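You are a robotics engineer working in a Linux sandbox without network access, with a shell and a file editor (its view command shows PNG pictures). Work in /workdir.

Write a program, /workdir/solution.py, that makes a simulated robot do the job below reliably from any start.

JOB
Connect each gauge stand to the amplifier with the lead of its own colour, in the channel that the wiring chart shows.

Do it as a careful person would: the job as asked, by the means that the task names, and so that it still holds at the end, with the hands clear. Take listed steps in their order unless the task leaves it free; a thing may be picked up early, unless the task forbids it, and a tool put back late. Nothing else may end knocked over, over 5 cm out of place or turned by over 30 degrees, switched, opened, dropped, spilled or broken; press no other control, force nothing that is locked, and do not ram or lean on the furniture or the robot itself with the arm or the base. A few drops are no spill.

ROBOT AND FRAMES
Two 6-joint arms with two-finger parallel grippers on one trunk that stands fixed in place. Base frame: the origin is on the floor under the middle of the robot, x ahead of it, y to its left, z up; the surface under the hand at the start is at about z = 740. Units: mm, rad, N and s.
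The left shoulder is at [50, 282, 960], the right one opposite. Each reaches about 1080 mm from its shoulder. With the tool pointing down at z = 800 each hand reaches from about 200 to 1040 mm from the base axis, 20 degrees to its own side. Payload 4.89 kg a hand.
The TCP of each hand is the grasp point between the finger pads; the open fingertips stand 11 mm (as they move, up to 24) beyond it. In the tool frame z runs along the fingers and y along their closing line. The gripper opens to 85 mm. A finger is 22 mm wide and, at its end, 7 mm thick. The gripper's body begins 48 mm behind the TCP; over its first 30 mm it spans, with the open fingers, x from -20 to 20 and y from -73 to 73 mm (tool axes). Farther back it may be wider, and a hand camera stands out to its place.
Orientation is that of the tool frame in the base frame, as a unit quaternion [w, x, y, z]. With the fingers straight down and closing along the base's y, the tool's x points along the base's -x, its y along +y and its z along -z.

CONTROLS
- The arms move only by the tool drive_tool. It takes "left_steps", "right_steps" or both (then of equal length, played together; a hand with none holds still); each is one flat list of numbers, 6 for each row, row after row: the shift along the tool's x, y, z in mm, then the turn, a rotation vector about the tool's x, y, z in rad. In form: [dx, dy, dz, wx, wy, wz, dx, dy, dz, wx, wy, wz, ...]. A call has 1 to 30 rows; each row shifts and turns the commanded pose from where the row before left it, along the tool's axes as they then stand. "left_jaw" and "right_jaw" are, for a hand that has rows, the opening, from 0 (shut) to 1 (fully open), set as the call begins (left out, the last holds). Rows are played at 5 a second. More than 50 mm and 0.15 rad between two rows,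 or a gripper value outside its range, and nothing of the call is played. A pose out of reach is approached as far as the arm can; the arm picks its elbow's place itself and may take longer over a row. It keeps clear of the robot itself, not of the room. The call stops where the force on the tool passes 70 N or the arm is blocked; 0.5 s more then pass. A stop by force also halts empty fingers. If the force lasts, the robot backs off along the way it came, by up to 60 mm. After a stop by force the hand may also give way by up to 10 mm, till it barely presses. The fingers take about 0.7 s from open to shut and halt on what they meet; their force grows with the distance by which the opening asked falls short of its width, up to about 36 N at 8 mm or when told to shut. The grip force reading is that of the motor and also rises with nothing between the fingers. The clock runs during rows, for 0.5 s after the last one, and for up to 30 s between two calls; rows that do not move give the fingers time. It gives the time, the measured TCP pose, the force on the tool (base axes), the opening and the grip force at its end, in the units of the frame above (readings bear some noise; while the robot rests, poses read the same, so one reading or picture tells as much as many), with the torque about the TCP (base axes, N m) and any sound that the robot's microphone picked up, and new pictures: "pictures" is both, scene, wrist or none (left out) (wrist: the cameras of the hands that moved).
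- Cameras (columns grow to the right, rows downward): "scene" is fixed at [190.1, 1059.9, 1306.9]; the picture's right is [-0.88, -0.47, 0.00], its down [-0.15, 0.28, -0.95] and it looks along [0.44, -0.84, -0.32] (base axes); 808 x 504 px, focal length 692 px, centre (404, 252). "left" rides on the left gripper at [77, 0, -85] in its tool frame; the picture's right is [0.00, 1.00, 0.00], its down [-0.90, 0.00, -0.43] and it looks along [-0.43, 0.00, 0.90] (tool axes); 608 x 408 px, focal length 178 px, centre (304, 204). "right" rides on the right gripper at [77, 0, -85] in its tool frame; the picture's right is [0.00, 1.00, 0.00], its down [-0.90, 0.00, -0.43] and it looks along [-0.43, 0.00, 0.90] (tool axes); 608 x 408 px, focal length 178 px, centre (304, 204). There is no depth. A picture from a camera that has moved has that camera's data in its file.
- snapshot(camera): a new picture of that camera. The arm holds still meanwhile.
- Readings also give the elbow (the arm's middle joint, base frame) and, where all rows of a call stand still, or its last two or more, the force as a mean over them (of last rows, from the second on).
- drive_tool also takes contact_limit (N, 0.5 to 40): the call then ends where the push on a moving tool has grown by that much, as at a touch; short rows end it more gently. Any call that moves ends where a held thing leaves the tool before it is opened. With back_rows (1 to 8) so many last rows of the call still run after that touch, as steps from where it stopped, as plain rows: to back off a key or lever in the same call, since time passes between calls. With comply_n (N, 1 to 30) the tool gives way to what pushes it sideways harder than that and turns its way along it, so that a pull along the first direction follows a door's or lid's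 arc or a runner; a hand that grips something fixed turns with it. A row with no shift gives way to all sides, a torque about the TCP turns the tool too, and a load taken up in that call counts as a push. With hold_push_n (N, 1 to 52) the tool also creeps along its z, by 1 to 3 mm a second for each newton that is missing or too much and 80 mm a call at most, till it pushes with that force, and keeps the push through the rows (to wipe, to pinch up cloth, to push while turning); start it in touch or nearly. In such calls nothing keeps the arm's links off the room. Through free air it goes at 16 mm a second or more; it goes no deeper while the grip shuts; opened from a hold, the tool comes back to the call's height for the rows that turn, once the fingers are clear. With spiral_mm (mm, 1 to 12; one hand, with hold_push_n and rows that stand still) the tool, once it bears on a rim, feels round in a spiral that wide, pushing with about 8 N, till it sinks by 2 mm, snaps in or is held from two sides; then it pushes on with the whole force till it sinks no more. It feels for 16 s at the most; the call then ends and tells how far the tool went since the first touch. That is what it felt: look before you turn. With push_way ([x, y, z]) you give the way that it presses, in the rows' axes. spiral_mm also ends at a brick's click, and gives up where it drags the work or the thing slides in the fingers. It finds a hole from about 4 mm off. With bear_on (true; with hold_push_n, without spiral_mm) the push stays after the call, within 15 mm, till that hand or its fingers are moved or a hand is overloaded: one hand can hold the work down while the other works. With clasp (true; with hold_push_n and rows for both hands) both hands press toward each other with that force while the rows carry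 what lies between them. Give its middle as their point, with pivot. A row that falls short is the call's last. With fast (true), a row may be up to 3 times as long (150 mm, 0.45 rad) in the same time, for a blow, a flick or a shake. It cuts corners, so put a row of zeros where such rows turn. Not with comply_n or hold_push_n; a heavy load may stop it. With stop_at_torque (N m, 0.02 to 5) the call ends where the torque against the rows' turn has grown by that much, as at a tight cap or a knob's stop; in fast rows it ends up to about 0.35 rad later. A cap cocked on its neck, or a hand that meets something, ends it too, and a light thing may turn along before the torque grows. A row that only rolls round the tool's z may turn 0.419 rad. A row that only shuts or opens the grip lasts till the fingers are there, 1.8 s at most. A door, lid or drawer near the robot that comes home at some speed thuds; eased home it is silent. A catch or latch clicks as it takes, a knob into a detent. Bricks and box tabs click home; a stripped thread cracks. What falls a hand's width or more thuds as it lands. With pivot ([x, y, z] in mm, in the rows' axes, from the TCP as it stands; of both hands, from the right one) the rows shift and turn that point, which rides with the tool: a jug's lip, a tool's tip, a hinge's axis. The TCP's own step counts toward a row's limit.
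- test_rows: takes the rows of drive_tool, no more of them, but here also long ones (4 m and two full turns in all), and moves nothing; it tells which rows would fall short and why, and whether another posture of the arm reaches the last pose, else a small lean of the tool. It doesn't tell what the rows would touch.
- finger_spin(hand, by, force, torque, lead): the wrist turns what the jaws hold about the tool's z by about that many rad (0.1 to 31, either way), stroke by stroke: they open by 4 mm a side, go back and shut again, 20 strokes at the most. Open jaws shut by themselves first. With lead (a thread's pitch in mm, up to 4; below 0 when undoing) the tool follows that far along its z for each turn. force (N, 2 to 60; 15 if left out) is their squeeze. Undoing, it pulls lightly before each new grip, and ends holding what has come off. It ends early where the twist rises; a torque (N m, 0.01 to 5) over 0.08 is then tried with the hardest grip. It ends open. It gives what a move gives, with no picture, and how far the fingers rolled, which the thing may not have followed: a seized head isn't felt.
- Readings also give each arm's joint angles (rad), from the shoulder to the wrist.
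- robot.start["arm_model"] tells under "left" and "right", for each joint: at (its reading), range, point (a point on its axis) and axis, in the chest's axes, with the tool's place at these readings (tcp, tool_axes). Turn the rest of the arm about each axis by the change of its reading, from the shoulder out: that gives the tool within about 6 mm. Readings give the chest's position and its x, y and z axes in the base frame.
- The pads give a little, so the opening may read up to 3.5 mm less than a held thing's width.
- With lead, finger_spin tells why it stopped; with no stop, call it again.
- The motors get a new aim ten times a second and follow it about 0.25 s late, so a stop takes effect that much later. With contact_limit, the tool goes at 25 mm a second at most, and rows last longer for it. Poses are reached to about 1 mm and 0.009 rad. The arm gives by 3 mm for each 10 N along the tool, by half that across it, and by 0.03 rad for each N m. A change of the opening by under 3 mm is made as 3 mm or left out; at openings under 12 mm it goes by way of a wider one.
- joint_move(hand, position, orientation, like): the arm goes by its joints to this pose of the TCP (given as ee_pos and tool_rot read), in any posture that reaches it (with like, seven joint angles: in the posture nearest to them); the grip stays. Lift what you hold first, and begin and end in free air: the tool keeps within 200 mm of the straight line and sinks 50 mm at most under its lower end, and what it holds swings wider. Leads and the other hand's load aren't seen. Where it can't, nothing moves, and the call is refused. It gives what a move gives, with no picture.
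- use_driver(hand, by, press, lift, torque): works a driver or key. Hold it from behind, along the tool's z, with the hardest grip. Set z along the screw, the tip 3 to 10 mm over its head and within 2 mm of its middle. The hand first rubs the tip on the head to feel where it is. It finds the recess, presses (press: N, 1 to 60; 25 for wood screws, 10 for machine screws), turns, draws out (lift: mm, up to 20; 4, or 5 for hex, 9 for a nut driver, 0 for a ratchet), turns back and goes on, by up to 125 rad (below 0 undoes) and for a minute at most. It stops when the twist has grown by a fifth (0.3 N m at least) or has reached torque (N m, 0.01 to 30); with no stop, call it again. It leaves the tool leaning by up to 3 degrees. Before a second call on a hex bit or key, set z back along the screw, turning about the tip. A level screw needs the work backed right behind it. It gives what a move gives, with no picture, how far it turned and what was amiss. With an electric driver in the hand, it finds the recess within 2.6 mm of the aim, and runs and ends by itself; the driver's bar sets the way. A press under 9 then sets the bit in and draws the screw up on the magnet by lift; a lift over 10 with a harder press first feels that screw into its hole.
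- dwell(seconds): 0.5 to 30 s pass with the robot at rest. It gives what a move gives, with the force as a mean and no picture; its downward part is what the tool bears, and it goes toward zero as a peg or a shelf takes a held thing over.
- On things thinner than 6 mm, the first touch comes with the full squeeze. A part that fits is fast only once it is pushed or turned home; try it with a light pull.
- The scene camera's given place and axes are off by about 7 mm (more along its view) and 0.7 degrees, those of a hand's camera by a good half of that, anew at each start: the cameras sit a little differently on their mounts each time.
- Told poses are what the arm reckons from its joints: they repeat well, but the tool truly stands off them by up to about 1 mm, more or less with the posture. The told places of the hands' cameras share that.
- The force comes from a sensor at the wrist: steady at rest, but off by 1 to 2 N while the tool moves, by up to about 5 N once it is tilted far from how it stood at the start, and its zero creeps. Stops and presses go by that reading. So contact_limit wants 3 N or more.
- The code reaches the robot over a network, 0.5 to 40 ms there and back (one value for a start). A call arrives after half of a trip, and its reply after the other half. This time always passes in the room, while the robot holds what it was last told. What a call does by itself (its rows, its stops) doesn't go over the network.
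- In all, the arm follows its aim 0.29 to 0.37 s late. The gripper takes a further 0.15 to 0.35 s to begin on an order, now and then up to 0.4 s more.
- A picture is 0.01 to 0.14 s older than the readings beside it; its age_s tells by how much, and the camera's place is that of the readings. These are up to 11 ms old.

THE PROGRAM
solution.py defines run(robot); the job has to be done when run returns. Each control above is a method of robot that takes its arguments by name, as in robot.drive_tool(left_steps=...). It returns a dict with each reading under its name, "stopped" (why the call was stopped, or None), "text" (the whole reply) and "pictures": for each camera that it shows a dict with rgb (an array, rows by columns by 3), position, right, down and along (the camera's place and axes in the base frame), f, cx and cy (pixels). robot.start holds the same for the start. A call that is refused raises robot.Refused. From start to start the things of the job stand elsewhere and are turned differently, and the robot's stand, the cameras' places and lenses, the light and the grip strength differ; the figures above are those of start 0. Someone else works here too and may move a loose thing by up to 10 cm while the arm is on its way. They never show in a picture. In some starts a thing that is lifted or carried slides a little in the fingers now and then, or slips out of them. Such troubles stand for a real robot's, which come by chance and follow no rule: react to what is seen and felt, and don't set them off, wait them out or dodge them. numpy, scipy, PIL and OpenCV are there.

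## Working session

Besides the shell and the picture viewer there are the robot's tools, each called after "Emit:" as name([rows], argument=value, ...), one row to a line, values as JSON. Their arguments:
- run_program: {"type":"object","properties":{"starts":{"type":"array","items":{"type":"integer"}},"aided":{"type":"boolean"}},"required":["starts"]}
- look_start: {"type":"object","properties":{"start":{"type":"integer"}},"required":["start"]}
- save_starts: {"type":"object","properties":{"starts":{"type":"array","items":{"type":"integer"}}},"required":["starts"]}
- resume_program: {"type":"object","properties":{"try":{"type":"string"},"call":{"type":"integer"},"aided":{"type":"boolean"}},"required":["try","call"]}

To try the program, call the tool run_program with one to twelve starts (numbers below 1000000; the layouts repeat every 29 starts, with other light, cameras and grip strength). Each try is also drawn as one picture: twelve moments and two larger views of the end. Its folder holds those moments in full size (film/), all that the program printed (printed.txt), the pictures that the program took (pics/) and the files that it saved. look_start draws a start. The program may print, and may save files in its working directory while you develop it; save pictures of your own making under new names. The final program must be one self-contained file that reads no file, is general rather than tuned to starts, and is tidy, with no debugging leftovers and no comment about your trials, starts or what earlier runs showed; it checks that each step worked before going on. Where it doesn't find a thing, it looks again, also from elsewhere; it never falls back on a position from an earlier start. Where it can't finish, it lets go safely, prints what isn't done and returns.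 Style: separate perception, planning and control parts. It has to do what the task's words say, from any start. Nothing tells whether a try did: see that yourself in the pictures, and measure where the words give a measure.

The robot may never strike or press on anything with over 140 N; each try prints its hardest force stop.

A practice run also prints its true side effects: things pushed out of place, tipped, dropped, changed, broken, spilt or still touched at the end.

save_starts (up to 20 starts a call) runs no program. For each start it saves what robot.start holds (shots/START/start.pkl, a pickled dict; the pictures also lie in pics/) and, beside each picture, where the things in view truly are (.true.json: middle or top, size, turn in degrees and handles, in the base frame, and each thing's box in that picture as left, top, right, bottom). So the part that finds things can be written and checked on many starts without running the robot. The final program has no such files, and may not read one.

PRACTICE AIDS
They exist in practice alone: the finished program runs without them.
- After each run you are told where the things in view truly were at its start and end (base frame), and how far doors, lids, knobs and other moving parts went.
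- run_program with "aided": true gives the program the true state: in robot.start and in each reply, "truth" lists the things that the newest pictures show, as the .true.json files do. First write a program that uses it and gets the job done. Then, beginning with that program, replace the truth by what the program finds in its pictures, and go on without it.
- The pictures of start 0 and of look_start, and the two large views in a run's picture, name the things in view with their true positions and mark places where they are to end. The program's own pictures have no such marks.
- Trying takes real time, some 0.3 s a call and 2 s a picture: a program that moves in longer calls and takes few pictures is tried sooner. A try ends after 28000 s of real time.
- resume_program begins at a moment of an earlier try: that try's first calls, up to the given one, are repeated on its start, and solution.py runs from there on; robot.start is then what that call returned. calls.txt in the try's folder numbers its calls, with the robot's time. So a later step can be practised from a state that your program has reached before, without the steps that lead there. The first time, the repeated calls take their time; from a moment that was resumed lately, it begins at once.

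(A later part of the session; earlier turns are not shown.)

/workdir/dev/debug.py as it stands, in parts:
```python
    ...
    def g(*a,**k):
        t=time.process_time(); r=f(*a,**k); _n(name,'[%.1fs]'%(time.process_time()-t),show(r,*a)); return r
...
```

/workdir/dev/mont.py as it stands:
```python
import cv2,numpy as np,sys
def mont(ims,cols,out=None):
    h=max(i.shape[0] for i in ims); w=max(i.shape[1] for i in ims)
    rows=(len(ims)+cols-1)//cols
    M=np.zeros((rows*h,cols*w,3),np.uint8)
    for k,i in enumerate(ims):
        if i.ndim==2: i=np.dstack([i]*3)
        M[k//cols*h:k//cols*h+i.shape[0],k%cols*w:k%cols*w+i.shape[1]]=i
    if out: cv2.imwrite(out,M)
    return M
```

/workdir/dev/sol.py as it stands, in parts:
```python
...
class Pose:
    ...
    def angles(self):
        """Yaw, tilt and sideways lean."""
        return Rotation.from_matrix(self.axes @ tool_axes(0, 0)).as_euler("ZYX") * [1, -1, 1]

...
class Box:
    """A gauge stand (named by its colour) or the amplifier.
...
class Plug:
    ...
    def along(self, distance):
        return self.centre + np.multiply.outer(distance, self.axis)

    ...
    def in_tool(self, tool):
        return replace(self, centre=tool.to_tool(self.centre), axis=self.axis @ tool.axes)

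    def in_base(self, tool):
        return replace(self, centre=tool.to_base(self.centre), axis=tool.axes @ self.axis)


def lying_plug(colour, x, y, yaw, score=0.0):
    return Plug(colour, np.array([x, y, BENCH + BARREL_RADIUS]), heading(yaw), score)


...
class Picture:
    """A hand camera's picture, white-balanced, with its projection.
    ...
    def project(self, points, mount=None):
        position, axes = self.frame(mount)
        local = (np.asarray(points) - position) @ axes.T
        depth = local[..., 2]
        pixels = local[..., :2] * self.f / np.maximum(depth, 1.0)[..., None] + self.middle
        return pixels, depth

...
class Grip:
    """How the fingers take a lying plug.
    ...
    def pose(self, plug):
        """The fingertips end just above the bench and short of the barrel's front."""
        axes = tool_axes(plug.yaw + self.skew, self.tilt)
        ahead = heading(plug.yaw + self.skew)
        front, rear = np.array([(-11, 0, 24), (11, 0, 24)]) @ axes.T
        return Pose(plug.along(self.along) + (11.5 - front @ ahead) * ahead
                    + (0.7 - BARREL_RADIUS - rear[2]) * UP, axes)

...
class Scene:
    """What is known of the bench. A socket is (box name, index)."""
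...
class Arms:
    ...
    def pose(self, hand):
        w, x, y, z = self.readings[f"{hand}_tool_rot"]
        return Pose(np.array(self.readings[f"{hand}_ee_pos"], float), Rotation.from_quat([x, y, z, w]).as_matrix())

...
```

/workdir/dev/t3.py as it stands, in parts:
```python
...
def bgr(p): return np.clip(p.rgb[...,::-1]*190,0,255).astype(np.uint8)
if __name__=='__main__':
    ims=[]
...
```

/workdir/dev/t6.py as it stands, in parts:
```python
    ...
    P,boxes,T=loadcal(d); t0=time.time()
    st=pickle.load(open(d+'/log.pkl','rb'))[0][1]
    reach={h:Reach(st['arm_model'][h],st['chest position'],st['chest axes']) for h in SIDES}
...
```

```bash
cd /workdir; sed -n '1,200p' runs/010_start0/notes.txt | grep -v 'look_from' | cut -c1-190 | head -150
```

```text
calibrate [0.8s] ({'a': 23, 'r': 2, 'y': 5, 'g': 4, 'b': 3}, [[-5.8, 2.1, -7.8], [-1.4, 2.9, -2.8]])
survey [3.3s] {'a': [866.3, 55.0, -12.5], 'r': [850.6, 363.6, -3.8], 'y': [870.9, -124.0, -18.1], 'g': [905.2, -260.1, -11.0], 'b': [832.5, 236.0, -3.3]}
wiring_from [0.0s] ({'red': 1, 'yellow': 0, 'green': 2, 'blue': 3}, 2)
next_move [0.0s] g(776,-103,89|0.94)->g1 R t20 s0 a0 o29 c0   of r(656,-81,88|1.00) r(698,-83,87|0.96) y(661,94,-99|0.92) y(703,90,-100|0.92) g(734,-101,88|0.98) g(776,-103,89|0.94) b(764,92
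   #22 t24.2 rt26 approach/go L[499.5, 450.0, 999.7] F[0.6, -0.3, 0.6] w85.0 e0.6/0.004  
   #23 t27.6 rt28 approach/go R[776.0, -108.8, 821.9] F[-1.0, -1.9, 1.2] w29.7 e0.8/0.003  
   #24 pic14 right approach
move_for [0.0s] g(777,-101,88|1.08)->g1 R t20 s0 a0 o29 c0
   #25 t29.0 rt30 pick/go R[776.9, -108.4, 821.6] F[-0.8, -1.3, 1.2] w29.7 e0.5/0.004  
   #26 t30.3 rt30 pick R[777.0, -108.6, 786.4] F[-1.6, -1.8, 0.6] w29.7 e0.6/0.004  
   #27 t32.6 rt32 pick R[776.6, -107.7, 767.4] F[-0.6, -1.5, -0.1] w29.7 e0.7/0.004  
   #28 t33.9 rt33 pick R[776.6, -107.7, 767.4] F[-0.8, -1.3, -0.3] w14.0 e0.7/0.004  
   #29 t37.0 rt40 pick/carry R[777.0, -107.2, 821.6] F[-1.5, -1.2, -0.7] w14.0 e1.1/0.004  
   #30 t48.3 rt68 line_up/carry_to/carry R[832.7, -245.3, 800.8] F[-0.1, 0.4, -1.2] w14.0 e0.8/0.004  
   #31 pic15 right line_up
slide_along [0.0s] ('green', [4.0, 0.64])
socket_offset [0.0s] [0.1, -0.0]
   #32 t49.7 rt71 insert R[844.7, -247.6, 806.4] F[-0.6, 0.1, -0.8] w14.0 e0.7/0.004  
   #33 t51.9 rt76 insert R[854.5, -249.0, 806.5] F[-1.9, 0.7, -1.0] w14.0 e1.1/0.001  stopped in row 8 (right hand): the force on the tool changed by as much as was asked; the commanded pose
   #34 t69.2 rt118 insert R[857.6, -253.7, 810.8] F[-9.1, 5.9, 4.1] w14.0 e6.6/0.016  
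   #35 t70.3 rt120 insert R[857.3, -253.6, 810.3] F[-10.5, 3.3, 4.4] w14.0 e0.9/0.005  
   #36 t72.0 rt124 insert R[860.0, -254.0, 805.8] F[-24.0, 6.0, -1.4] w13.6 e7.4/0.018  
   #37 t73.7 rt128 insert R[867.6, -255.8, 804.0] F[-24.3, 4.0, -3.9] w13.6 e8.8/0.020  
   #38 t75.1 rt131 insert R[876.3, -257.9, 804.9] F[-19.4, 3.7, -5.4] w13.6 e7.0/0.016  
   #39 t76.2 rt134 insert R[878.1, -258.7, 804.4] F[-18.3, 4.0, -5.8] w13.6 e7.3/0.014  
   #40 t77.3 rt136 insert R[879.5, -258.8, 804.6] F[-18.3, 3.9, -6.7] w13.6 e7.2/0.014  
   #41 t78.4 rt138 insert R[881.2, -259.4, 805.0] F[-17.6, 3.7, -5.8] w13.6 e6.8/0.015  
   #42 t79.5 rt140 insert R[883.4, -259.7, 804.3] F[-17.0, 2.9, -6.1] w13.6 e7.0/0.015  
   #43 t80.6 rt143 insert R[877.7, -259.1, 802.4] F[-14.6, 1.9, -9.2] w13.6 e9.0/0.020  
TROUBLE the green plug did not snap home
   #44 t83.1 rt149 put_aside R[843.1, -252.3, 808.1] F[-0.3, 0.8, -0.8] w13.6 e6.9/0.014  
   #45 t84.2 rt151 put_aside R[842.9, -252.1, 832.4] F[-1.2, 0.5, -0.9] w13.6 e6.2/0.014  
   #46 t88.0 rt160 put_aside/lay_down/carry_to/carry R[830.2, -261.0, 784.8] F[0.4, 0.1, 1.8] w13.6 e7.9/0.014  
   #47 t89.1 rt162 put_aside/lay_down/carry_to/carry R[830.2, -261.0, 784.4] F[0.6, 0.5, 1.8] w13.6 e7.6/0.014  
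   #48 t90.2 rt164 put_aside/lay_down/carry_to/carry R[825.4, -260.4, 780.9] F[2.0, 0.1, 5.5] w13.6 e2.0/0.007  
   #49 t91.2 rt165 put_aside/lay_down/carry_to/carry R[824.9, -260.4, 779.7] F[2.8, 0.4, 7.3] w13.6 e0.8/0.005  
   #50 t92.3 rt166 put_aside/lay_down R[825.2, -260.3, 781.5] F[0.8, 0.3, 4.0] w13.6 e2.9/0.005  stopped in row 3 (right hand): the force on the tool changed by as much as was asked; the com
   #51 t94.2 rt169 put_aside/lay_down/release R[825.3, -260.4, 781.5] F[-1.3, 0.0, -0.2] w26.2 e2.9/0.005  
   #52 t95.8 rt171 put_aside/lay_down/release R[824.2, -260.0, 834.8] F[-1.6, -0.6, -0.9] w26.2 e1.4/0.006  
calibrate [0.7s] ({'a': 24, 'r': 2, 'y': 5, 'g': 4, 'b': 3}, [[-5.9, 2.0, -7.8], [-1.4, 3.0, -2.7]])
survey [3.1s] {'a': [866.2, 55.0, -12.5], 'r': [850.6, 363.6, -3.9], 'y': [870.8, -124.0, -18.1], 'g': [904.9, -262.0, -9.8], 'b': [832.4, 236.0, -3.1]}
next_move [0.0s] g(850,-254,17|0.70)->g1 R t20 s0 a-6 o29 c7   of r(655,-81,86|0.98) r(697,-83,89|0.97) y(661,93,-99|0.92) y(703,87,-99|0.90) g(734,-151,81|0.97) g(850,-254,17|0.70) b(764,92
   #72 t118.0 rt194 approach/go L[499.4, 450.0, 999.2] F[-0.3, -0.7, 0.3] w85.0 e1.0/0.004  
   #73 t120.2 rt195 approach/go R[837.2, -256.7, 820.8] F[-1.7, -1.0, 0.2] w28.3 e1.7/0.007  
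   #74 t121.2 rt196 approach/go R[838.0, -258.0, 822.0] F[-1.3, -0.4, -0.7] w28.3 e0.4/0.005  
   #75 pic28 right approach
move_for [0.0s] g(852,-254,10|1.06)->g1 R t20 s0 a0 o29 c0
   #76 t122.6 rt198 pick/go R[846.5, -256.0, 822.0] F[-1.2, -0.4, -0.6] w28.3 e1.2/0.005  
   #77 t123.9 rt199 pick R[846.0, -256.0, 786.8] F[-0.4, -0.7, -0.3] w28.3 e1.1/0.005  
   #78 t126.2 rt200 pick R[846.1, -256.0, 767.2] F[-1.4, 0.4, 0.2] w28.3 e0.8/0.005  
   #79 t127.7 rt203 pick R[846.1, -256.0, 767.2] F[-1.5, 0.4, -0.3] w14.0 e0.8/0.005  
   #80 t130.8 rt210 pick/carry R[845.9, -256.2, 821.8] F[-1.3, 0.1, -0.1] w13.6 e0.8/0.005  
   #81 t134.0 rt218 line_up/carry_to/carry R[832.5, -249.7, 800.2] F[-0.1, -0.1, -0.4] w13.6 e0.6/0.004  
   #82 pic29 right line_up
slide_along [0.0s] ('green', [0.0, 0.62])
socket_offset [0.0s] [-0.2, 0.3]
   #83 t135.6 rt223 insert R[848.3, -252.8, 806.2] F[-0.3, -0.4, -1.0] w13.6 e0.8/0.004  
   #84 t136.7 rt225 insert R[848.3, -252.8, 806.3] F[-0.7, -0.3, -1.4] w13.6 e1.3/0.004  
   #85 t137.8 rt226 insert R[847.9, -252.2, 806.3] F[-0.3, -0.2, -1.2] w13.6 e1.3/0.004  
   #86 t139.9 rt232 insert R[856.7, -253.9, 804.8] F[-2.2, 0.8, -2.1] w13.6 e1.2/0.004  stopped in row 8 (right hand): the force on the tool changed by as much as was asked; the commanded po
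   #87 t145.3 rt244 insert R[867.4, -255.9, 802.7] F[-1.4, 0.9, -0.5] w13.6 e0.0/0.000  stopped in row 5 (right hand): it sank and bears again, or is held from two sides; the commanded pose 
   #88 t146.4 rt246 insert R[867.4, -255.3, 802.7] F[-1.5, 1.4, 0.2] w13.6 e0.3/0.004  
   #89 t148.1 rt250 insert R[872.4, -255.6, 803.4] F[-12.9, 1.2, 3.2] w13.6 e3.2/0.011  
   #90 t149.6 rt254 insert R[875.5, -256.2, 803.6] F[-22.1, 1.9, 3.5] w13.6 e6.5/0.019  
   #91 t150.9 rt257 insert R[881.1, -257.3, 803.8] F[-20.1, 3.2, 3.6] w13.6 e5.3/0.018  
   #92 t152.0 rt259 insert R[882.1, -257.4, 803.8] F[-20.0, 2.4, 3.7] w13.6 e5.8/0.019  
   #93 t153.1 rt261 insert R[883.6, -257.5, 803.9] F[-20.1, 2.8, 3.5] w13.6 e5.9/0.019  
   #94 t154.2 rt264 insert R[885.6, -257.8, 803.9] F[-20.2, 2.5, 4.1] w13.6 e5.3/0.019 snap 
   #95 t155.3 rt266 insert R[885.4, -257.8, 803.8] F[2.6, 0.2, 0.8] w13.6 e1.8/0.007  
   #96 t157.0 rt268 insert/release R[885.3, -257.9, 803.8] F[-1.3, 0.3, -0.8] w25.5 e1.7/0.007  
   #97 t158.7 rt269 insert/release R[883.9, -257.5, 857.6] F[-0.9, -0.9, -0.9] w25.5 e0.4/0.007  
next_move [0.0s] b(802,77,-111|0.91)->b1 L t12 s18 a0 o37 c33   of r(656,-80,87|0.98) r(698,-83,88|0.96) y(662,97,-99|0.94) y(703,87,-99|0.90) g(734,-151,77|0.99) b(764,92,-112|0.94) b(802,7
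   #101 t165.9 rt277 approach/go R[499.7, -450.1, 1000.5] F[-0.1, 0.2, -0.4] w85.0 e0.6/0.003  
   #102 t169.4 rt279 approach/go L[802.6, 81.2, 820.7] F[-0.2, -0.8, 1.0] w36.8 e0.8/0.001  
   #103 pic32 left approach
move_for [0.0s] b(801,74,-111|1.03)->b1 L t6 s0 a0 o29 c18
   #104 t171.1 rt282 pick/go L[802.0, 76.0, 820.4] F[0.4, 0.3, 0.9] w28.7 e0.7/0.005  
   #105 t172.4 rt283 pick L[802.0, 76.0, 784.3] F[0.0, -0.4, 1.1] w28.7 e0.8/0.005  
   #106 t174.7 rt284 pick L[802.2, 76.0, 765.3] F[0.1, 0.0, 1.1] w28.7 e0.9/0.005  
   #107 t176.0 rt286 pick L[802.3, 76.0, 765.4] F[0.4, -0.1, 1.0] w14.0 e0.9/0.005  
   #108 t179.1 rt293 pick/carry L[802.0, 76.3, 820.5] F[0.3, -0.2, -0.2] w14.0 e1.0/0.005  
   #109 t188.3 rt320 line_up/carry_to/carry L[762.4, 239.8, 798.4] F[0.4, -0.1, 1.3] w14.0 e0.1/0.003  
   #110 pic33 left line_up
slide_along [0.0s] ('blue', [1.5, 0.56])
socket_offset [0.0s] [-0.3, -0.1]
   #111 t189.7 rt324 insert L[776.2, 238.9, 803.8] F[0.1, 0.1, 0.6] w14.0 e0.8/0.003  
   #112 t190.8 rt326 insert L[777.2, 239.5, 803.9] F[-0.1, 0.0, 0.8] w14.0 e1.1/0.003  
   #113 t191.9 rt328 insert L[776.5, 238.7, 804.9] F[0.2, -0.4, 0.6] w14.0 e0.4/0.003  
   #114 t194.4 rt334 insert L[791.3, 238.2, 803.8] F[-1.1, -0.3, -2.7] w14.0 e1.5/0.006  
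   #115 t196.1 rt338 insert L[799.0, 237.6, 803.7] F[-4.3, -0.3, -2.1] w14.0 e1.7/0.008  
   #116 t197.8 rt342 insert L[803.8, 237.3, 804.1] F[-16.3, 1.4, -0.5] w14.0 e4.1/0.014  
   #117 t199.3 rt346 insert L[809.5, 236.9, 803.9] F[-14.0, 0.9, -0.8] w14.0 e3.5/0.012  
   #118 t200.4 rt348 insert L[810.8, 237.0, 804.0] F[-13.6, 0.4, -0.4] w14.0 e3.7/0.013  
   #119 t201.5 rt350 insert L[812.4, 236.9, 803.8] F[-13.3, 1.6, -0.1] w14.0 e3.7/0.012  
   #120 t202.6 rt352 insert L[813.7, 236.9, 803.9] F[-12.5, 0.2, 0.0] w14.0 e3.8/0.013 snap 
   #121 t203.7 rt354 insert L[813.6, 236.9, 803.6] F[-0.2, -0.4, -3.4] w14.0 e1.7/0.005  
   #122 t205.0 rt355 insert/release L[813.5, 236.8, 805.0] F[0.5, 0.0, 0.6] w26.2 e0.6/0.007  
   #123 t206.7 rt356 insert/release L[813.4, 236.7, 859.6] F[0.1, -0.8, 0.1] w26.2 e0.7/0.008  
next_move [0.0s] g(734,-151,77|0.99)->a3 R t20 s0 a0 o29 c0   of r(656,-80,88|0.99) r(698,-83,87|0.96) y(662,96,-100|0.95) y(703,90,-100|0.91) g(734,-151,77|0.99) b(745,142,-80|0.94)
   #127 t213.8 rt362 approach/go L[500.0, 450.1, 1000.1] F[0.4, 0.3, 0.4] w85.0 e0.1/0.003  
   #128 t217.2 rt364 approach/go R[733.1, -158.3, 821.9] F[-0.3, -1.3, 0.9] w28.3 e0.8/0.003  
   #129 pic36 right approach
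move_for [0.0s] g(735,-149,77|1.08)->a3 R t20 s0 a0 o29 c0
   #130 t218.5 rt365 pick/go R[733.4, -156.6, 821.8] F[-1.0, -1.6, 0.2] w28.3 e0.4/0.005  
   #131 t219.8 rt366 pick R[733.4, -156.4, 785.9] F[-1.8, -1.2, 1.2] w28.3 e0.2/0.005  
   #132 t222.1 rt368 pick R[733.7, -156.4, 766.5] F[-1.7, -1.3, 0.1] w28.3 e0.7/0.005  
   #133 t223.8 rt370 pick R[733.7, -156.4, 766.5] F[-1.7, -1.4, -0.2] w13.6 e0.7/0.005  
   #134 t226.9 rt375 pick/carry R[734.2, -156.2, 820.9] F[-1.5, -1.1, -0.2] w13.6 e1.5/0.005  
   #135 t237.8 rt415 line_up/carry_to/carry R[788.2, 46.9, 798.9] F[-1.0, -0.6, -0.7] w13.6 e0.7/0.004  
   #136 pic37 right line_up
slide_along [0.0s] ('green', [2.5, 0.54])
socket_offset [0.0s] [0.5, 0.3]
   #137 t239.2 rt419 insert R[801.4, 44.0, 804.9] F[-1.1, 0.3, -0.9] w13.6 e0.7/0.004  
   #138 t240.3 rt421 insert R[801.3, 44.1, 804.8] F[-1.4, -0.1, -0.7] w13.6 e1.3/0.004  
   #139 t241.4 rt423 insert R[801.4, 44.2, 805.9] F[-1.6, 0.3, -1.1] w13.6 e0.9/0.004  
   #140 t243.9 rt432 insert R[816.3, 41.3, 805.3] F[-2.6, 0.9, -3.2] w13.6 e1.4/0.010  
   #141 t245.6 rt438 insert R[822.0, 40.4, 805.8] F[-7.1, 1.2, -3.6] w13.6 e2.1/0.014  
   #142 t247.3 rt444 insert R[827.9, 39.1, 805.7] F[-13.8, 1.0, -1.7] w13.6 e4.0/0.014  
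   #143 t248.8 rt448 insert R[829.0, 38.9, 805.9] F[-25.2, 0.8, -0.6] w13.6 e7.8/0.022  
   #144 t250.1 rt452 insert R[835.5, 37.4, 805.2] F[-19.0, 1.5, -2.1] w13.6 e5.6/0.021  
   #145 t251.2 rt455 insert R[837.8, 36.9, 805.1] F[-16.4, 2.0, -1.1] w13.6 e4.8/0.018  
   #146 t252.2 rt459 insert R[839.1, 36.7, 805.2] F[-18.1, -0.1, 0.0] w13.6 e5.0/0.018 snap 
   #147 t253.3 rt462 insert R[839.0, 36.5, 804.9] F[-1.9, 0.5, -3.0] w13.6 e1.9/0.010  
   #148 t254.6 rt463 insert/release R[839.1, 36.6, 806.6] F[-1.4, 0.1, -0.2] w25.5 e0.7/0.004  
   #149 t256.3 rt464 insert/release R[838.9, 36.6, 860.9] F[-0.9, 0.3, -1.8] w25.5 e0.9/0.004  
next_move [0.0s] b(745,141,-80|0.94)->a4 L t20 s0 a0 o29 c0   of r(656,-81,87|0.98) r(699,-83,87|0.83) y(662,96,-100|0.94) y(703,90,-99|0.92) b(745,141,-80|0.94)
   #153 t263.1 rt472 approach/go R[500.7, -449.7, 1000.3] F[-0.9, 0.1, -0.6] w85.0 e0.8/0.005  
   #154 t266.4 rt474 approach/go L[743.9, 148.6, 822.0] F[-0.4, -1.4, 1.9] w28.7 e0.9/0.005  
   #155 pic40 left approach
move_for [0.0s] b(745,137,-80|1.03)->a4 L t20 s0 a0 o29 c0
   #156 t267.8 rt476 pick/go L[744.5, 145.3, 822.3] F[-0.5, -0.6, 1.3] w28.7 e1.4/0.006  
   #157 t269.0 rt477 pick L[744.3, 145.3, 785.5] F[-0.6, -0.6, 0.9] w28.7 e1.3/0.006  
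   #158 t271.3 rt479 pick L[744.3, 145.3, 767.2] F[-0.2, -1.1, 1.0] w28.7 e1.3/0.006  
   #159 t272.6 rt480 pick L[744.3, 145.4, 767.2] F[-0.3, -1.0, 1.4] w14.0 e1.3/0.006  
   #160 t275.7 rt489 pick/carry L[744.1, 144.9, 821.4] F[-0.3, -0.5, 1.0] w14.0 e1.0/0.006  
   #161 t284.2 rt516 line_up/carry_to/carry L[776.9, -0.7, 799.3] F[0.7, -0.6, 1.4] w14.0 e1.4/0.003  
   #162 pic41 left line_up
slide_along [0.0s] ('blue', [2.0, 0.51])
socket_offset [0.0s] [-0.8, -0.0]
   #163 t285.6 rt519 insert L[789.8, -4.8, 805.0] F[-0.3, -0.1, 1.2] w14.0 e1.3/0.003  
   #164 t286.7 rt522 insert L[789.9, -4.6, 806.1] F[0.0, 0.2, 1.2] w14.0 e1.3/0.003  
   #165 t289.2 rt528 insert L[804.6, -8.1, 805.9] F[-1.8, -1.7, -1.3] w14.0 e1.3/0.008  
   #166 t290.9 rt531 insert L[810.6, -9.5, 806.6] F[-7.1, 0.2, -1.0] w14.0 e1.7/0.013  
   #167 t292.6 rt536 insert L[816.6, -11.0, 806.2] F[-16.4, 2.9, -0.5] w14.0 e3.4/0.013  
   #168 t293.9 rt541 insert L[819.6, -12.8, 806.0] F[-19.4, 1.1, 0.5] w14.0 e4.8/0.018  
   #169 t294.9 rt545 insert L[821.7, -14.3, 805.4] F[-19.8, -1.1, -0.3] w14.0 e5.2/0.018  
   #170 t296.0 rt549 insert L[822.9, -15.0, 805.6] F[-20.6, -1.2, -0.4] w14.0 e5.5/0.016  
   #171 t297.1 rt554 insert L[824.1, -15.8, 805.5] F[-20.2, -3.4, -2.4] w14.0 e5.9/0.018  
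   #172 t298.2 rt558 insert L[825.1, -16.4, 805.6] F[-23.3, -3.1, -0.3] w14.0 e6.3/0.020  
   #173 t299.3 rt561 insert L[826.2, -17.3, 805.5] F[-22.5, -4.7, -1.8] w14.0 e6.9/0.022  
```

View /workdir/runs/010_start0/film.png

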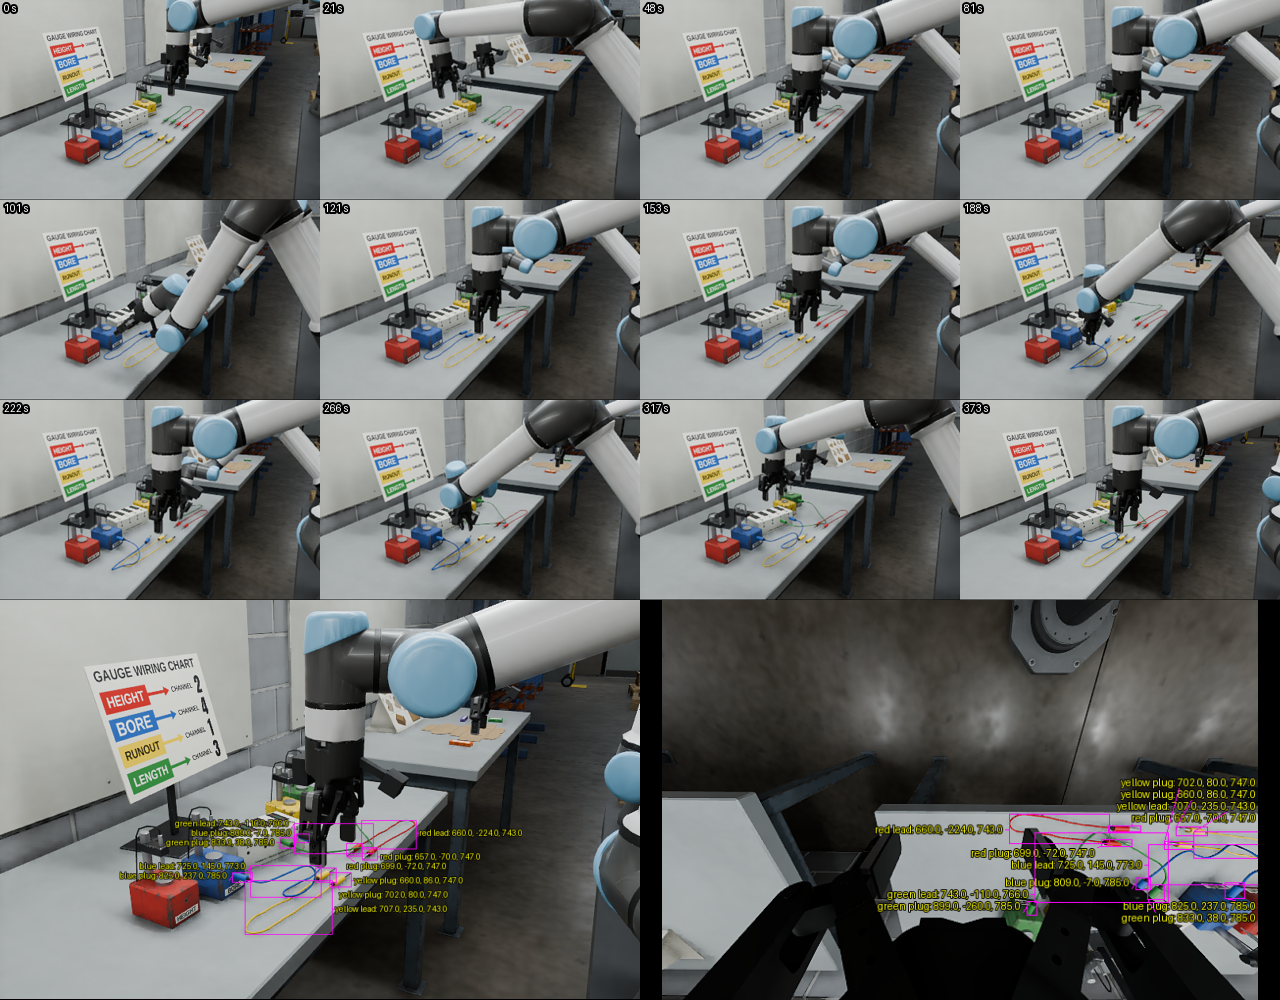

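```bash
cd /workdir; grep -v 'look_from' runs/010_start0/notes.txt | sed -n '151,175p' | cut -c1-150; cat > dev/v.py <<'EOF'
import pickle,sys,glob
from sol import *
from mont import mont
def load(run):
    d=glob.glob('/workdir/runs/'+run)[0]; return pickle.load(open(d+'/log.pkl','rb'))
def pic(e):
    return Picture(dict(e['data'],rgb=cv2.imdecode(e['data']['rgb'],-1)),e['hand'],Pose(*e['tool']),e['opening'],e['mount'])
def scene(e): return Scene({n:Box(n,*v) for n,v in e['boxes'].items()},dict(e['wanted']),set(e['done']))
def bgr(p,g=190): return np.clip(p.rgb[...,::-1]*g,0,255).astype(np.uint8)
def crop(p,c,w,h,k,marks=()):
    M=np.array([[-k,0,k*(c[0]+w/2)],[0,-k,k*(c[1]+h/2)]],float)
    im=cv2.warpAffine(bgr(p,230),M,(int(w*k),int(h*k)),flags=cv2.INTER_CUBIC)
    for m in marks:
        q=M@np.r_[m,1]; cv2.circle(im,(round(q[0]),round(q[1])),2,(255,0,255),-1)
    return im
def label(im,t): im=np.ascontiguousarray(im); cv2.putText(im,str(t),(3,14),0,.5,(255,255,255),1); return im
if __name__=='__main__':
    L=load(sys.argv[1]); ims=[label(bgr(pic(L[int(k)]))[::-1,::-1],'%s %s'%(k,L[int(k)]['who'])) for k in sys.argv[2:]]
    mont(ims,2,'/workdir/dev/m0.png')
EOF
cd dev; python3 - <<'EOF'
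from v import *
ims=[]
for run in ('010_start0','010_start16'):
  L=load(run)
  for k,e in enumerate(L):
    if e['who']=='line_up':
        p=pic(e); tilt=p.tool.angles[1]; g=Grip(tilt); pl=lying_plug('red',0,0,0); h=pl.in_tool(g.pose(pl)).in_base(p.tool)
        marks=p.project(h.along(np.array([-27.5,-17.5,17.5,45.5])))[0]
        ims.append(label(crop(p,p.project(h.along(10))[0],40,90,4.5,marks),k))
        print(run,k,round(np.degrees(tilt)),e['truth'] and [(t['name'],t['centre'],t['tilt']) for t in e['truth'] if 'plug' in t['name'] and np.linalg.norm(t['centre']-h.centre)<30],h.along(9).round(1))
mont(ims,7,'m0.png')
EOF
```

```text
   #174 t300.4 rt565 insert L[827.0, -17.8, 805.4] F[-23.3, -4.6, -0.6] w14.0 e7.6/0.025  
   #175 t301.5 rt569 insert L[828.6, -18.7, 805.5] F[-24.8, -6.2, -0.5] w14.0 e7.6/0.027  
   #176 t302.6 rt572 insert L[827.6, -17.9, 805.6] F[-2.1, -12.5, -4.6] w14.0 e4.2/0.012  
TROUBLE the blue plug did not snap home
   #177 t305.1 rt587 put_aside L[796.2, -3.0, 807.1] F[17.8, 0.9, -1.3] w14.3 e10.1/0.031  
   #178 t306.2 rt591 put_aside L[792.6, -2.2, 823.7] F[10.8, 2.4, -14.8] w13.6 e10.9/0.019  
   #179 t307.4 rt595 put_aside/lay_down/carry_to/carry L[777.6, -4.7, 831.6] F[0.8, -0.5, 0.7] w0.0 e0.0/0.000  stopped in row 1 (left hand): the held
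TROUBLE the blue plug slipped out
calibrate [0.7s] ({'a': 13, 'r': 2, 'y': 5, 'g': 3, 'b': 0}, [[-5.9, 2.0, -7.9], [-1.4, 3.2, -2.7]])
survey [2.5s] {'a': [846.9, 58.6, -17.6], 'r': [850.7, 363.5, -4.0], 'y': [871.4, -123.9, -17.9], 'g': [869.9, -255.4, -10.1], 'b': [832.7, 235.9, -3.
next_move [0.2s] b(806,10,-20|0.88)->a4 L t20 s0 a-42 o20 c136 RELAYb(772,-40,-30|0.00)   of r(656,-80,88|0.98) r(698,-83,84|0.94) y(701,87,-99|0.95) 
   #198 t328.3 rt620 approach/go R[500.9, -450.1, 1000.2] F[0.2, -0.8, -0.9] w85.0 e0.9/0.007  
   #199 t330.6 rt622 approach/go L[759.2, 26.4, 822.3] F[-0.2, -0.5, 0.5] w20.3 e0.8/0.003  
   #200 pic54 left approach
TROUBLE the blue plug is not where it was
next_move [0.2s] b(806,10,-18|0.89)->a4 L t12 s0 a-42 o20 c142 RELAYb(772,-40,-30|0.00)   of r(656,-81,86|0.99) r(699,-83,85|0.97) y(702,87,-98|0.95) 
   #204 t337.9 rt629 approach/go R[501.0, -450.5, 1000.1] F[0.0, 0.0, -0.1] w85.0 e1.1/0.006  
   #205 t340.2 rt631 approach/go L[762.0, 23.4, 822.1] F[0.4, 0.3, 0.9] w20.3 e0.9/0.006  
   #206 pic57 left approach
TROUBLE the blue plug is not where it was
next_move [0.2s] b(806,10,-18|0.86)->a4 L t28 s0 a-42 o20 c148 RELAYb(772,-40,-30|0.00)   of r(656,-81,87|0.98) r(699,-83,84|0.94) y(702,87,-98|0.93) 
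   #210 t347.5 rt639 approach/go R[500.7, -449.8, 1000.1] F[0.7, -0.3, 0.1] w85.0 e0.7/0.004  
   #211 t349.8 rt640 approach/go L[756.0, 25.0, 822.3] F[0.1, -0.8, 0.6] w19.9 e1.0/0.005  
   #212 pic60 left approach
TROUBLE the blue plug is not where it was
010_start0 15 20 [('green plug', [848.0, -248.0, 782.0], 92)] [ 848.5 -248.4  780.8]
010_start0 29 20 [('green plug', [847.0, -252.0, 781.0], 93)] [ 848.4 -252.4  780.2]
010_start0 33 6 [('blue plug', [774.0, 240.0, 780.0], 90)] [773.4 239.1 779.7]
010_start0 37 20 [('green plug', [805.0, 43.0, 779.0], 90)] [803.8  43.4 778.9]
010_start0 41 20 [('blue plug', [793.0, -3.0, 779.0], 90)] [792.6  -4.2 779.3]
010_start16 18 35 [('blue plug', [817.0, 203.0, 780.0], 90)] [816.4 202.6 781. ]
010_start16 32 20 [('blue plug', [816.0, 202.0, 779.0], 90)] [816.4 202.2 779.7]
010_start16 42 20 [('green plug', [868.0, -227.0, 780.0], 90)] [ 862.1 -226.3  779.9]
010_start16 46 20 [('green plug', [818.0, 21.0, 780.0], 90)] [817.4  20.9 779.9]
010_start16 54 20 [('yellow plug', [816.0, 122.0, 780.0], 90)] [816.2 121.5 779.2]
010_start16 58 20 [('blue plug', [818.0, -29.0, 779.0], 90)] [818.2 -29.2 778. ]
```

View /workdir/dev/m0.png

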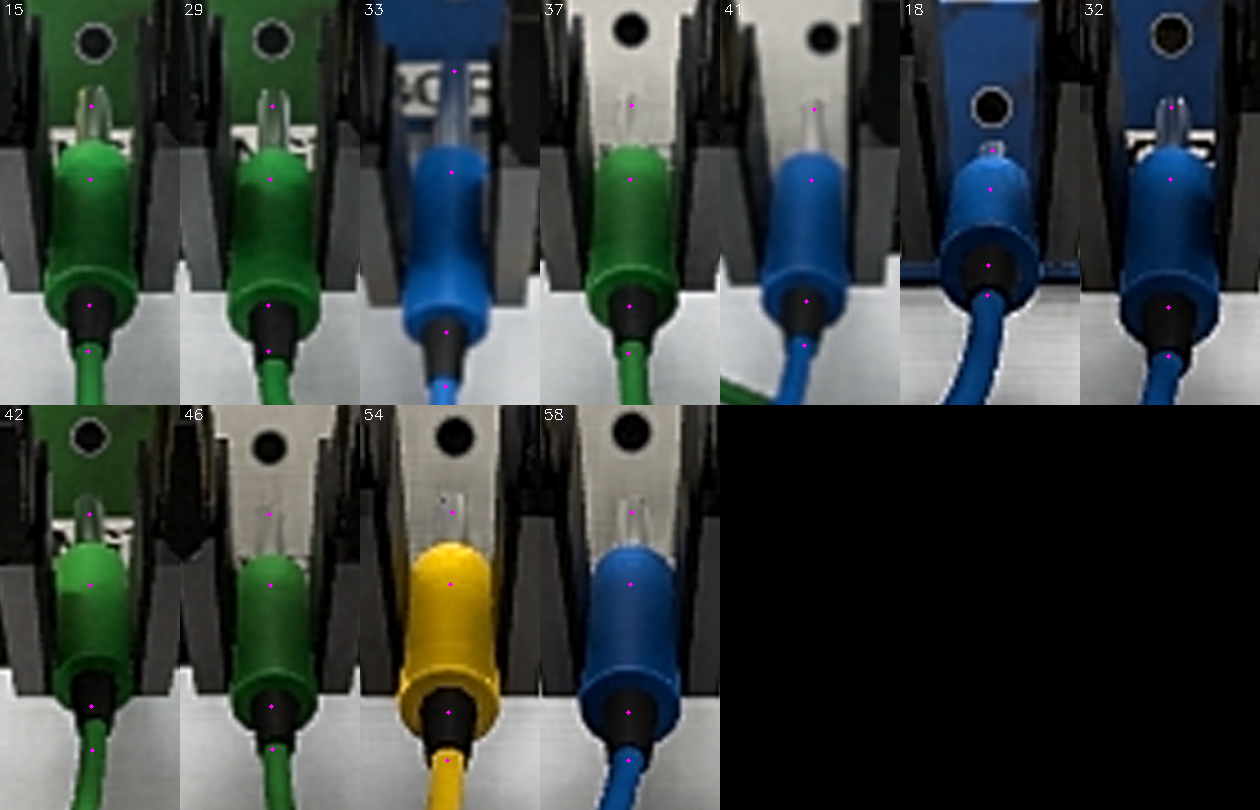

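```bash
cd /workdir; cat > dev/n.py <<'EOF'
import sys,re,glob
# compact view of notes: n.py RUN [from_call to_call] -> every drive line in that range
for d in sorted(glob.glob('/workdir/runs/'+sys.argv[1])):
    print('==',d[14:]); lo,hi=map(int,sys.argv[2:4]) if len(sys.argv)>3 else (0,-1); acc=[]; call=0; pic=''
    for l in open(d+'/notes.txt'):
        l=l.rstrip(); m=re.match(r'\s+#(\d+) (\S+) (\S+) (\S*)',l)
        if m:
            call=int(m[1])
            if m[2].startswith('pic'): pic=m[2]
            if lo<=call<=hi: print(re.sub(r' rt\d+|stopped in|\(\w+ hand\)','',l.strip())[:140])
            elif hi<0 and not m[2].startswith('pic') and m[4].split('/')[-1] in('insert','push_home','find_mouth'):
                f=re.search(r'F\[([^]]*)\]',l)[1].split(','); acc.append('%.0f'%-float(f[0])+('!' if 'stopped' in l else '')+('S' if 'snap' in l else ''))
            continue
        if hi>=0 and not lo<=call<=hi: continue
        if acc: print('     F',' '.join(acc)); acc=[]
        l=re.sub(r' \[[\d.]+s\]','',l)
        if l.startswith('next_move') and hi<0: l=l.split('   of')[0]
        if l.startswith(('calibrate','wiring')) and hi<0: continue
        print('#%d %s'%(call,pic),l[:170])
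    if acc: print('     F',' '.join(acc))
EOF
python3 dev/n.py 010_start16 | head -60; python3 dev/n.py 010_start16 24 50
```

```text
== 010_start16
#15 pic9 survey {'a': [875.7, 46.6, 0.8], 'r': [907.9, 356.9, -8.8], 'y': [884.0, -129.8, -0.2], 'g': [925.6, -234.1, -7.1], 'b': [873.5, 213.0, 10.3]}
#23 pic13 next_move g(846,-59,85|0.98)->g1 R t35 s-32 a0 o45 c72
#26 pic14 move_for g(846,-58,85|1.05)->g1 R t35 s-32 a7 o45 c170 RELAYg(820,40,60|0.00)
#38 pic16 next_move b(840,141,-85|0.99)->b1 L t28 s32 a0 o45 c73
#41 pic17 move_for b(841,140,-85|1.08)->b1 L t35 s32 a0 o45 c72
#48 pic18 slide_along ('blue', [5.5, 0.48])
#48 pic18 socket_offset [0.2, 0.1]
     F -1 1 3 6 13 16 16 15 15 15 14 1
#60 pic18 TROUBLE the blue plug did not snap home
#83 pic28 survey {'a': [875.7, 46.7, 0.8], 'r': [907.9, 356.9, -8.9], 'y': [884.0, -129.7, -0.2], 'g': [925.7, -234.0, -7.0], 'b': [873.6, 213.1, 10.5]}
#86 pic30 next_move b(794,125,-62|1.02)->b1 L t20 s0 a0 o29 c0
#90 pic31 move_for b(794,124,-63|1.06)->b1 L t20 s0 a0 o29 c0
#97 pic32 slide_along ('blue', [1.0, 0.47])
#97 pic32 socket_offset [-0.1, 0.3]
     F -1 0 4 14 12 13 14 14 14S 1
#113 pic34 next_move g(818,35,88|1.01)->g1 R t20 s-46 a-6 o57 c76
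#116 pic35 move_for g(819,35,88|1.04)->g1 R t20 s-46 a-6 o57 c76
#120 pic35 TROUBLE the fingers shut to 20.0 mm, not on the plug alone
#125 pic37 next_move g(824,34,71|1.00)->a3 L t12 s-46 a-6 o57 c82
#128 pic38 move_for g(825,36,70|0.99)->a3 L t12 s-46 a-6 o57 c82
#132 pic38 TROUBLE the fingers shut to 20.4 mm, not on the plug alone
#137 pic40 next_move g(833,40,63|1.00)->g1 R t20 s0 a-6 o29 c7
#140 pic41 move_for g(833,39,63|1.06)->g1 R t20 s0 a-6 o29 c7
#147 pic42 slide_along ('green', [1.5, 0.59])
#147 pic42 socket_offset [-0.4, 0.1]
     F 2 2 2 7 14 11 12 13 12S 4
#162 pic44 next_move g(775,-73,72|1.00)->a3 R t20 s0 a0 o29 c0
#165 pic45 move_for g(775,-72,72|1.07)->a3 R t20 s0 a0 o29 c0
#172 pic46 slide_along ('green', [2.0, 0.53])
#172 pic46 socket_offset [0.0, -0.1]
     F 2 3 8 15 17 18 17 17 18 17S 4
#188 pic48 next_move y(745,177,-82|0.99)->a1 L t20 s0 a0 o29 c0
#191 pic49 move_for y(745,175,-80|1.00)->a1 L t20 s-180 a7 o29 c110 RELAYy(784,120,-90|0.00)
#194 pic50 move_for y(745,178,-80|0.96)->a1 L t20 s-180 a7 o22 c124 RELAYy(784,120,-90|0.00)
#207 pic52 next_move y(785,118,-90|1.03)->a1 L t20 s0 a0 o29 c0
#210 pic53 move_for y(784,118,-90|1.05)->a1 L t20 s0 a0 o29 c0
#217 pic54 slide_along ('yellow', [2.0, 0.73])
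#217 pic54 socket_offset [0.1, 0.3]
     F 0 -1 5 12 12 12 12 12 12S 1
#232 pic56 next_move b(751,67,-48|1.07)->a4 L t20 s0 a0 o29 c0
#235 pic57 move_for b(751,67,-47|1.06)->a4 L t20 s0 a0 o29 c0
#242 pic58 slide_along ('blue', [2.0, 0.46])
#242 pic58 socket_offset [-0.2, 0.0]
     F 1 -0 -0 0 8 14 16 17 18 19 19 21 20 20 -0
#257 pic58 TROUBLE the blue plug did not snap home
#260 pic58 TROUBLE the blue lead caught on something
#276 pic68 survey {'a': [844.9, 44.1, -5.6], 'r': [907.9, 356.8, -8.8], 'y': [884.2, -129.6, -0.1], 'g': [927.2, -235.3, -5.9], 'b': [854.7, 223.9, 0.4]}
#279 pic70 next_move b(821,-15,-10|0.82)->a4 L t20 s0 a-42 o20 c136 RELAYb(784,-60,-30|0.00)
#283 pic71 TROUBLE the blue plug is not where it was
#287 pic73 next_move b(821,-15,-9|0.85)->a4 L t12 s0 a-42 o20 c142 RELAYb(784,-60,-30|0.00)
#291 pic74 TROUBLE the blue plug is not where it was
#294 pic76 next_move b(821,-15,-8|0.84)->a4 L t28 s0 a-42 o20 c148 RELAYb(784,-60,-30|0.00)
#297 pic77 TROUBLE the blue plug is not where it was
#300 pic79 next_move b(821,-15,-9|0.83)->a4 L t20 s0 a-42 o13 c150 RELAYb(784,-60,-30|0.00)
#303 pic80 TROUBLE the blue plug is not where it was
#306 pic82 next_move b(821,-15,-9|0.82)->a4 R t6 s0 a-42 o20 c154 RELAYb(784,-60,-30|0.00)
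#309 pic83 TROUBLE the blue plug is not where it was
== 010_start16
#24 t26.9 approach/go L[500.0, 448.6, 1000.0] F[1.4, -0.3, -0.1] w85.2 e1.4/0.003
#25 t29.8 approach/go R[838.6, -69.0, 822.3] F[-1.1, -0.9, 0.9] w45.2 e1.1/0.006
#26 pic14 right approach
#26 pic14 move_for g(846,-58,85|1.05)->g1 R t35 s-32 a7 o45 c170 RELAYg(820,40,60|0.00)
#27 t31.4 pick/go R[840.4, -60.9, 822.0] F[0.1, -0.8, 0.4] w45.2 e0.8/0.006
#28 t32.7 pick R[840.5, -60.7, 785.6] F[0.6, -0.9, 1.1] w45.2 e0.6/0.006
#29 t35.0 pick R[840.5, -60.7, 766.6] F[0.3, -0.1, 0.3] w45.2 e0.6/0.006
#30 t36.4 pick R[840.5, -60.7, 767.1] F[0.7, -0.3, 1.7] w14.0 e0.7/0.006
#31 t39.5 pick/carry R[840.4, -60.7, 821.5] F[0.1, -1.2, 0.1] w14.0 e0.5/0.006
#32 t46.3 lay_down/carry_to/carry R[817.9, 35.9, 779.3] F[0.4, -0.2, 0.5] w14.0 e0.7/0.010
#33 t47.9 lay_down R[817.9, 35.9, 767.5] F[0.1, -0.3, 1.8] w14.0 e0.9/0.008
#34 t49.2 lay_down/release R[818.0, 35.9, 766.4] F[0.2, -0.1, 1.1] w25.6 e0.5/0.008
#35 t50.9 lay_down/release R[817.8, 35.8, 821.6] F[0.2, -1.0, -0.1] w25.6 e0.5/0.008
#36 t54.0 choose_move/look_from/go L[812.9, 216.0, 984.9] F[0.4, 0.7, 0.2] w85.2 e0.9/0.000 R[813.5, -123.4, 985.3] F[-0.5, 1.1, -0.4] w85.2
#37 pic15 left choose_move/look_from
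#38 pic16 right choose_move/look_from
#38 pic16 next_move b(840,141,-85|0.99)->b1 L t28 s32 a0 o45 c73   of r(765,-13,81|1.02) r(724,-8,83|1.02) y(746,177,-82|1.05) y(704,171,-82|1.03) g(788,3,72|1.05) g(818,32,88|1.02
#39 t58.9 approach/go R[499.6, -449.5, 1000.6] F[-0.8, -0.1, -0.7] w85.2 e0.9/0.006
#40 t61.5 approach/go L[833.8, 148.6, 822.2] F[-0.2, -0.7, -0.3] w45.2 e0.7/0.007
#41 pic17 left approach
#41 pic17 move_for b(841,140,-85|1.08)->b1 L t35 s32 a0 o45 c72
#42 t62.9 pick/go L[834.0, 148.4, 821.5] F[-0.5, -1.7, -1.3] w45.2 e0.8/0.004
#43 t64.1 pick L[833.8, 148.5, 785.4] F[0.2, -1.6, 0.1] w45.2 e0.7/0.004
#44 t66.4 pick L[834.3, 149.0, 766.6] F[0.1, -1.5, 0.4] w45.2 e0.5/0.004
#45 t68.5 pick L[834.1, 148.9, 767.8] F[0.3, -1.8, 3.0] w14.0 e1.2/0.004
#46 t71.6 pick/carry L[833.7, 149.0, 821.6] F[-0.6, -1.2, -0.2] w14.0 e0.2/0.004
#47 t79.4 line_up/carry_to/carry L[796.5, 198.9, 800.7] F[0.3, 0.1, 0.2] w14.0 e0.2/0.004
#48 pic18 left line_up
#48 pic18 slide_along ('blue', [5.5, 0.48])
#48 pic18 socket_offset [0.2, 0.1]
#49 t80.8 insert L[806.9, 201.6, 806.5] F[0.6, -0.7, -0.5] w14.0 e0.7/0.004
#50 t83.2 insert L[821.2, 203.6, 806.2] F[-1.4, -1.3, -1.4] w14.0 e0.7/0.002
```

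```bash
cd /workdir/dev; python3 - <<'EOF'
from v import *
L=load('010_start16')
ks=[k for k,e in enumerate(L) if e['who'] in('approach',) or (e['who'].startswith('choose') and e['hand']=='left')]
print([(k,L[k]['who'][:3]) for k in ks])
ims=[label(bgr(pic(L[k]))[::-1,::-1][110:350,100:520],k) for k in ks[:21]]
mont(ims,3,'m0.png')
EOF
```

```text
[(12, 'cho'), (14, 'app'), (15, 'cho'), (17, 'app'), (29, 'cho'), (31, 'app'), (33, 'cho'), (35, 'app'), (36, 'cho'), (38, 'app'), (39, 'cho'), (41, 'app'), (43, 'cho'), (45, 'app'), (47, 'cho'), (49, 'app'), (50, 'app'), (51, 'cho'), (53, 'app'), (55, 'cho'), (57, 'app'), (69, 'cho'), (71, 'app'), (72, 'cho'), (74, 'app'), (75, 'cho'), (77, 'app'), (78, 'cho'), (80, 'app'), (81, 'cho'), (83, 'app')]
```

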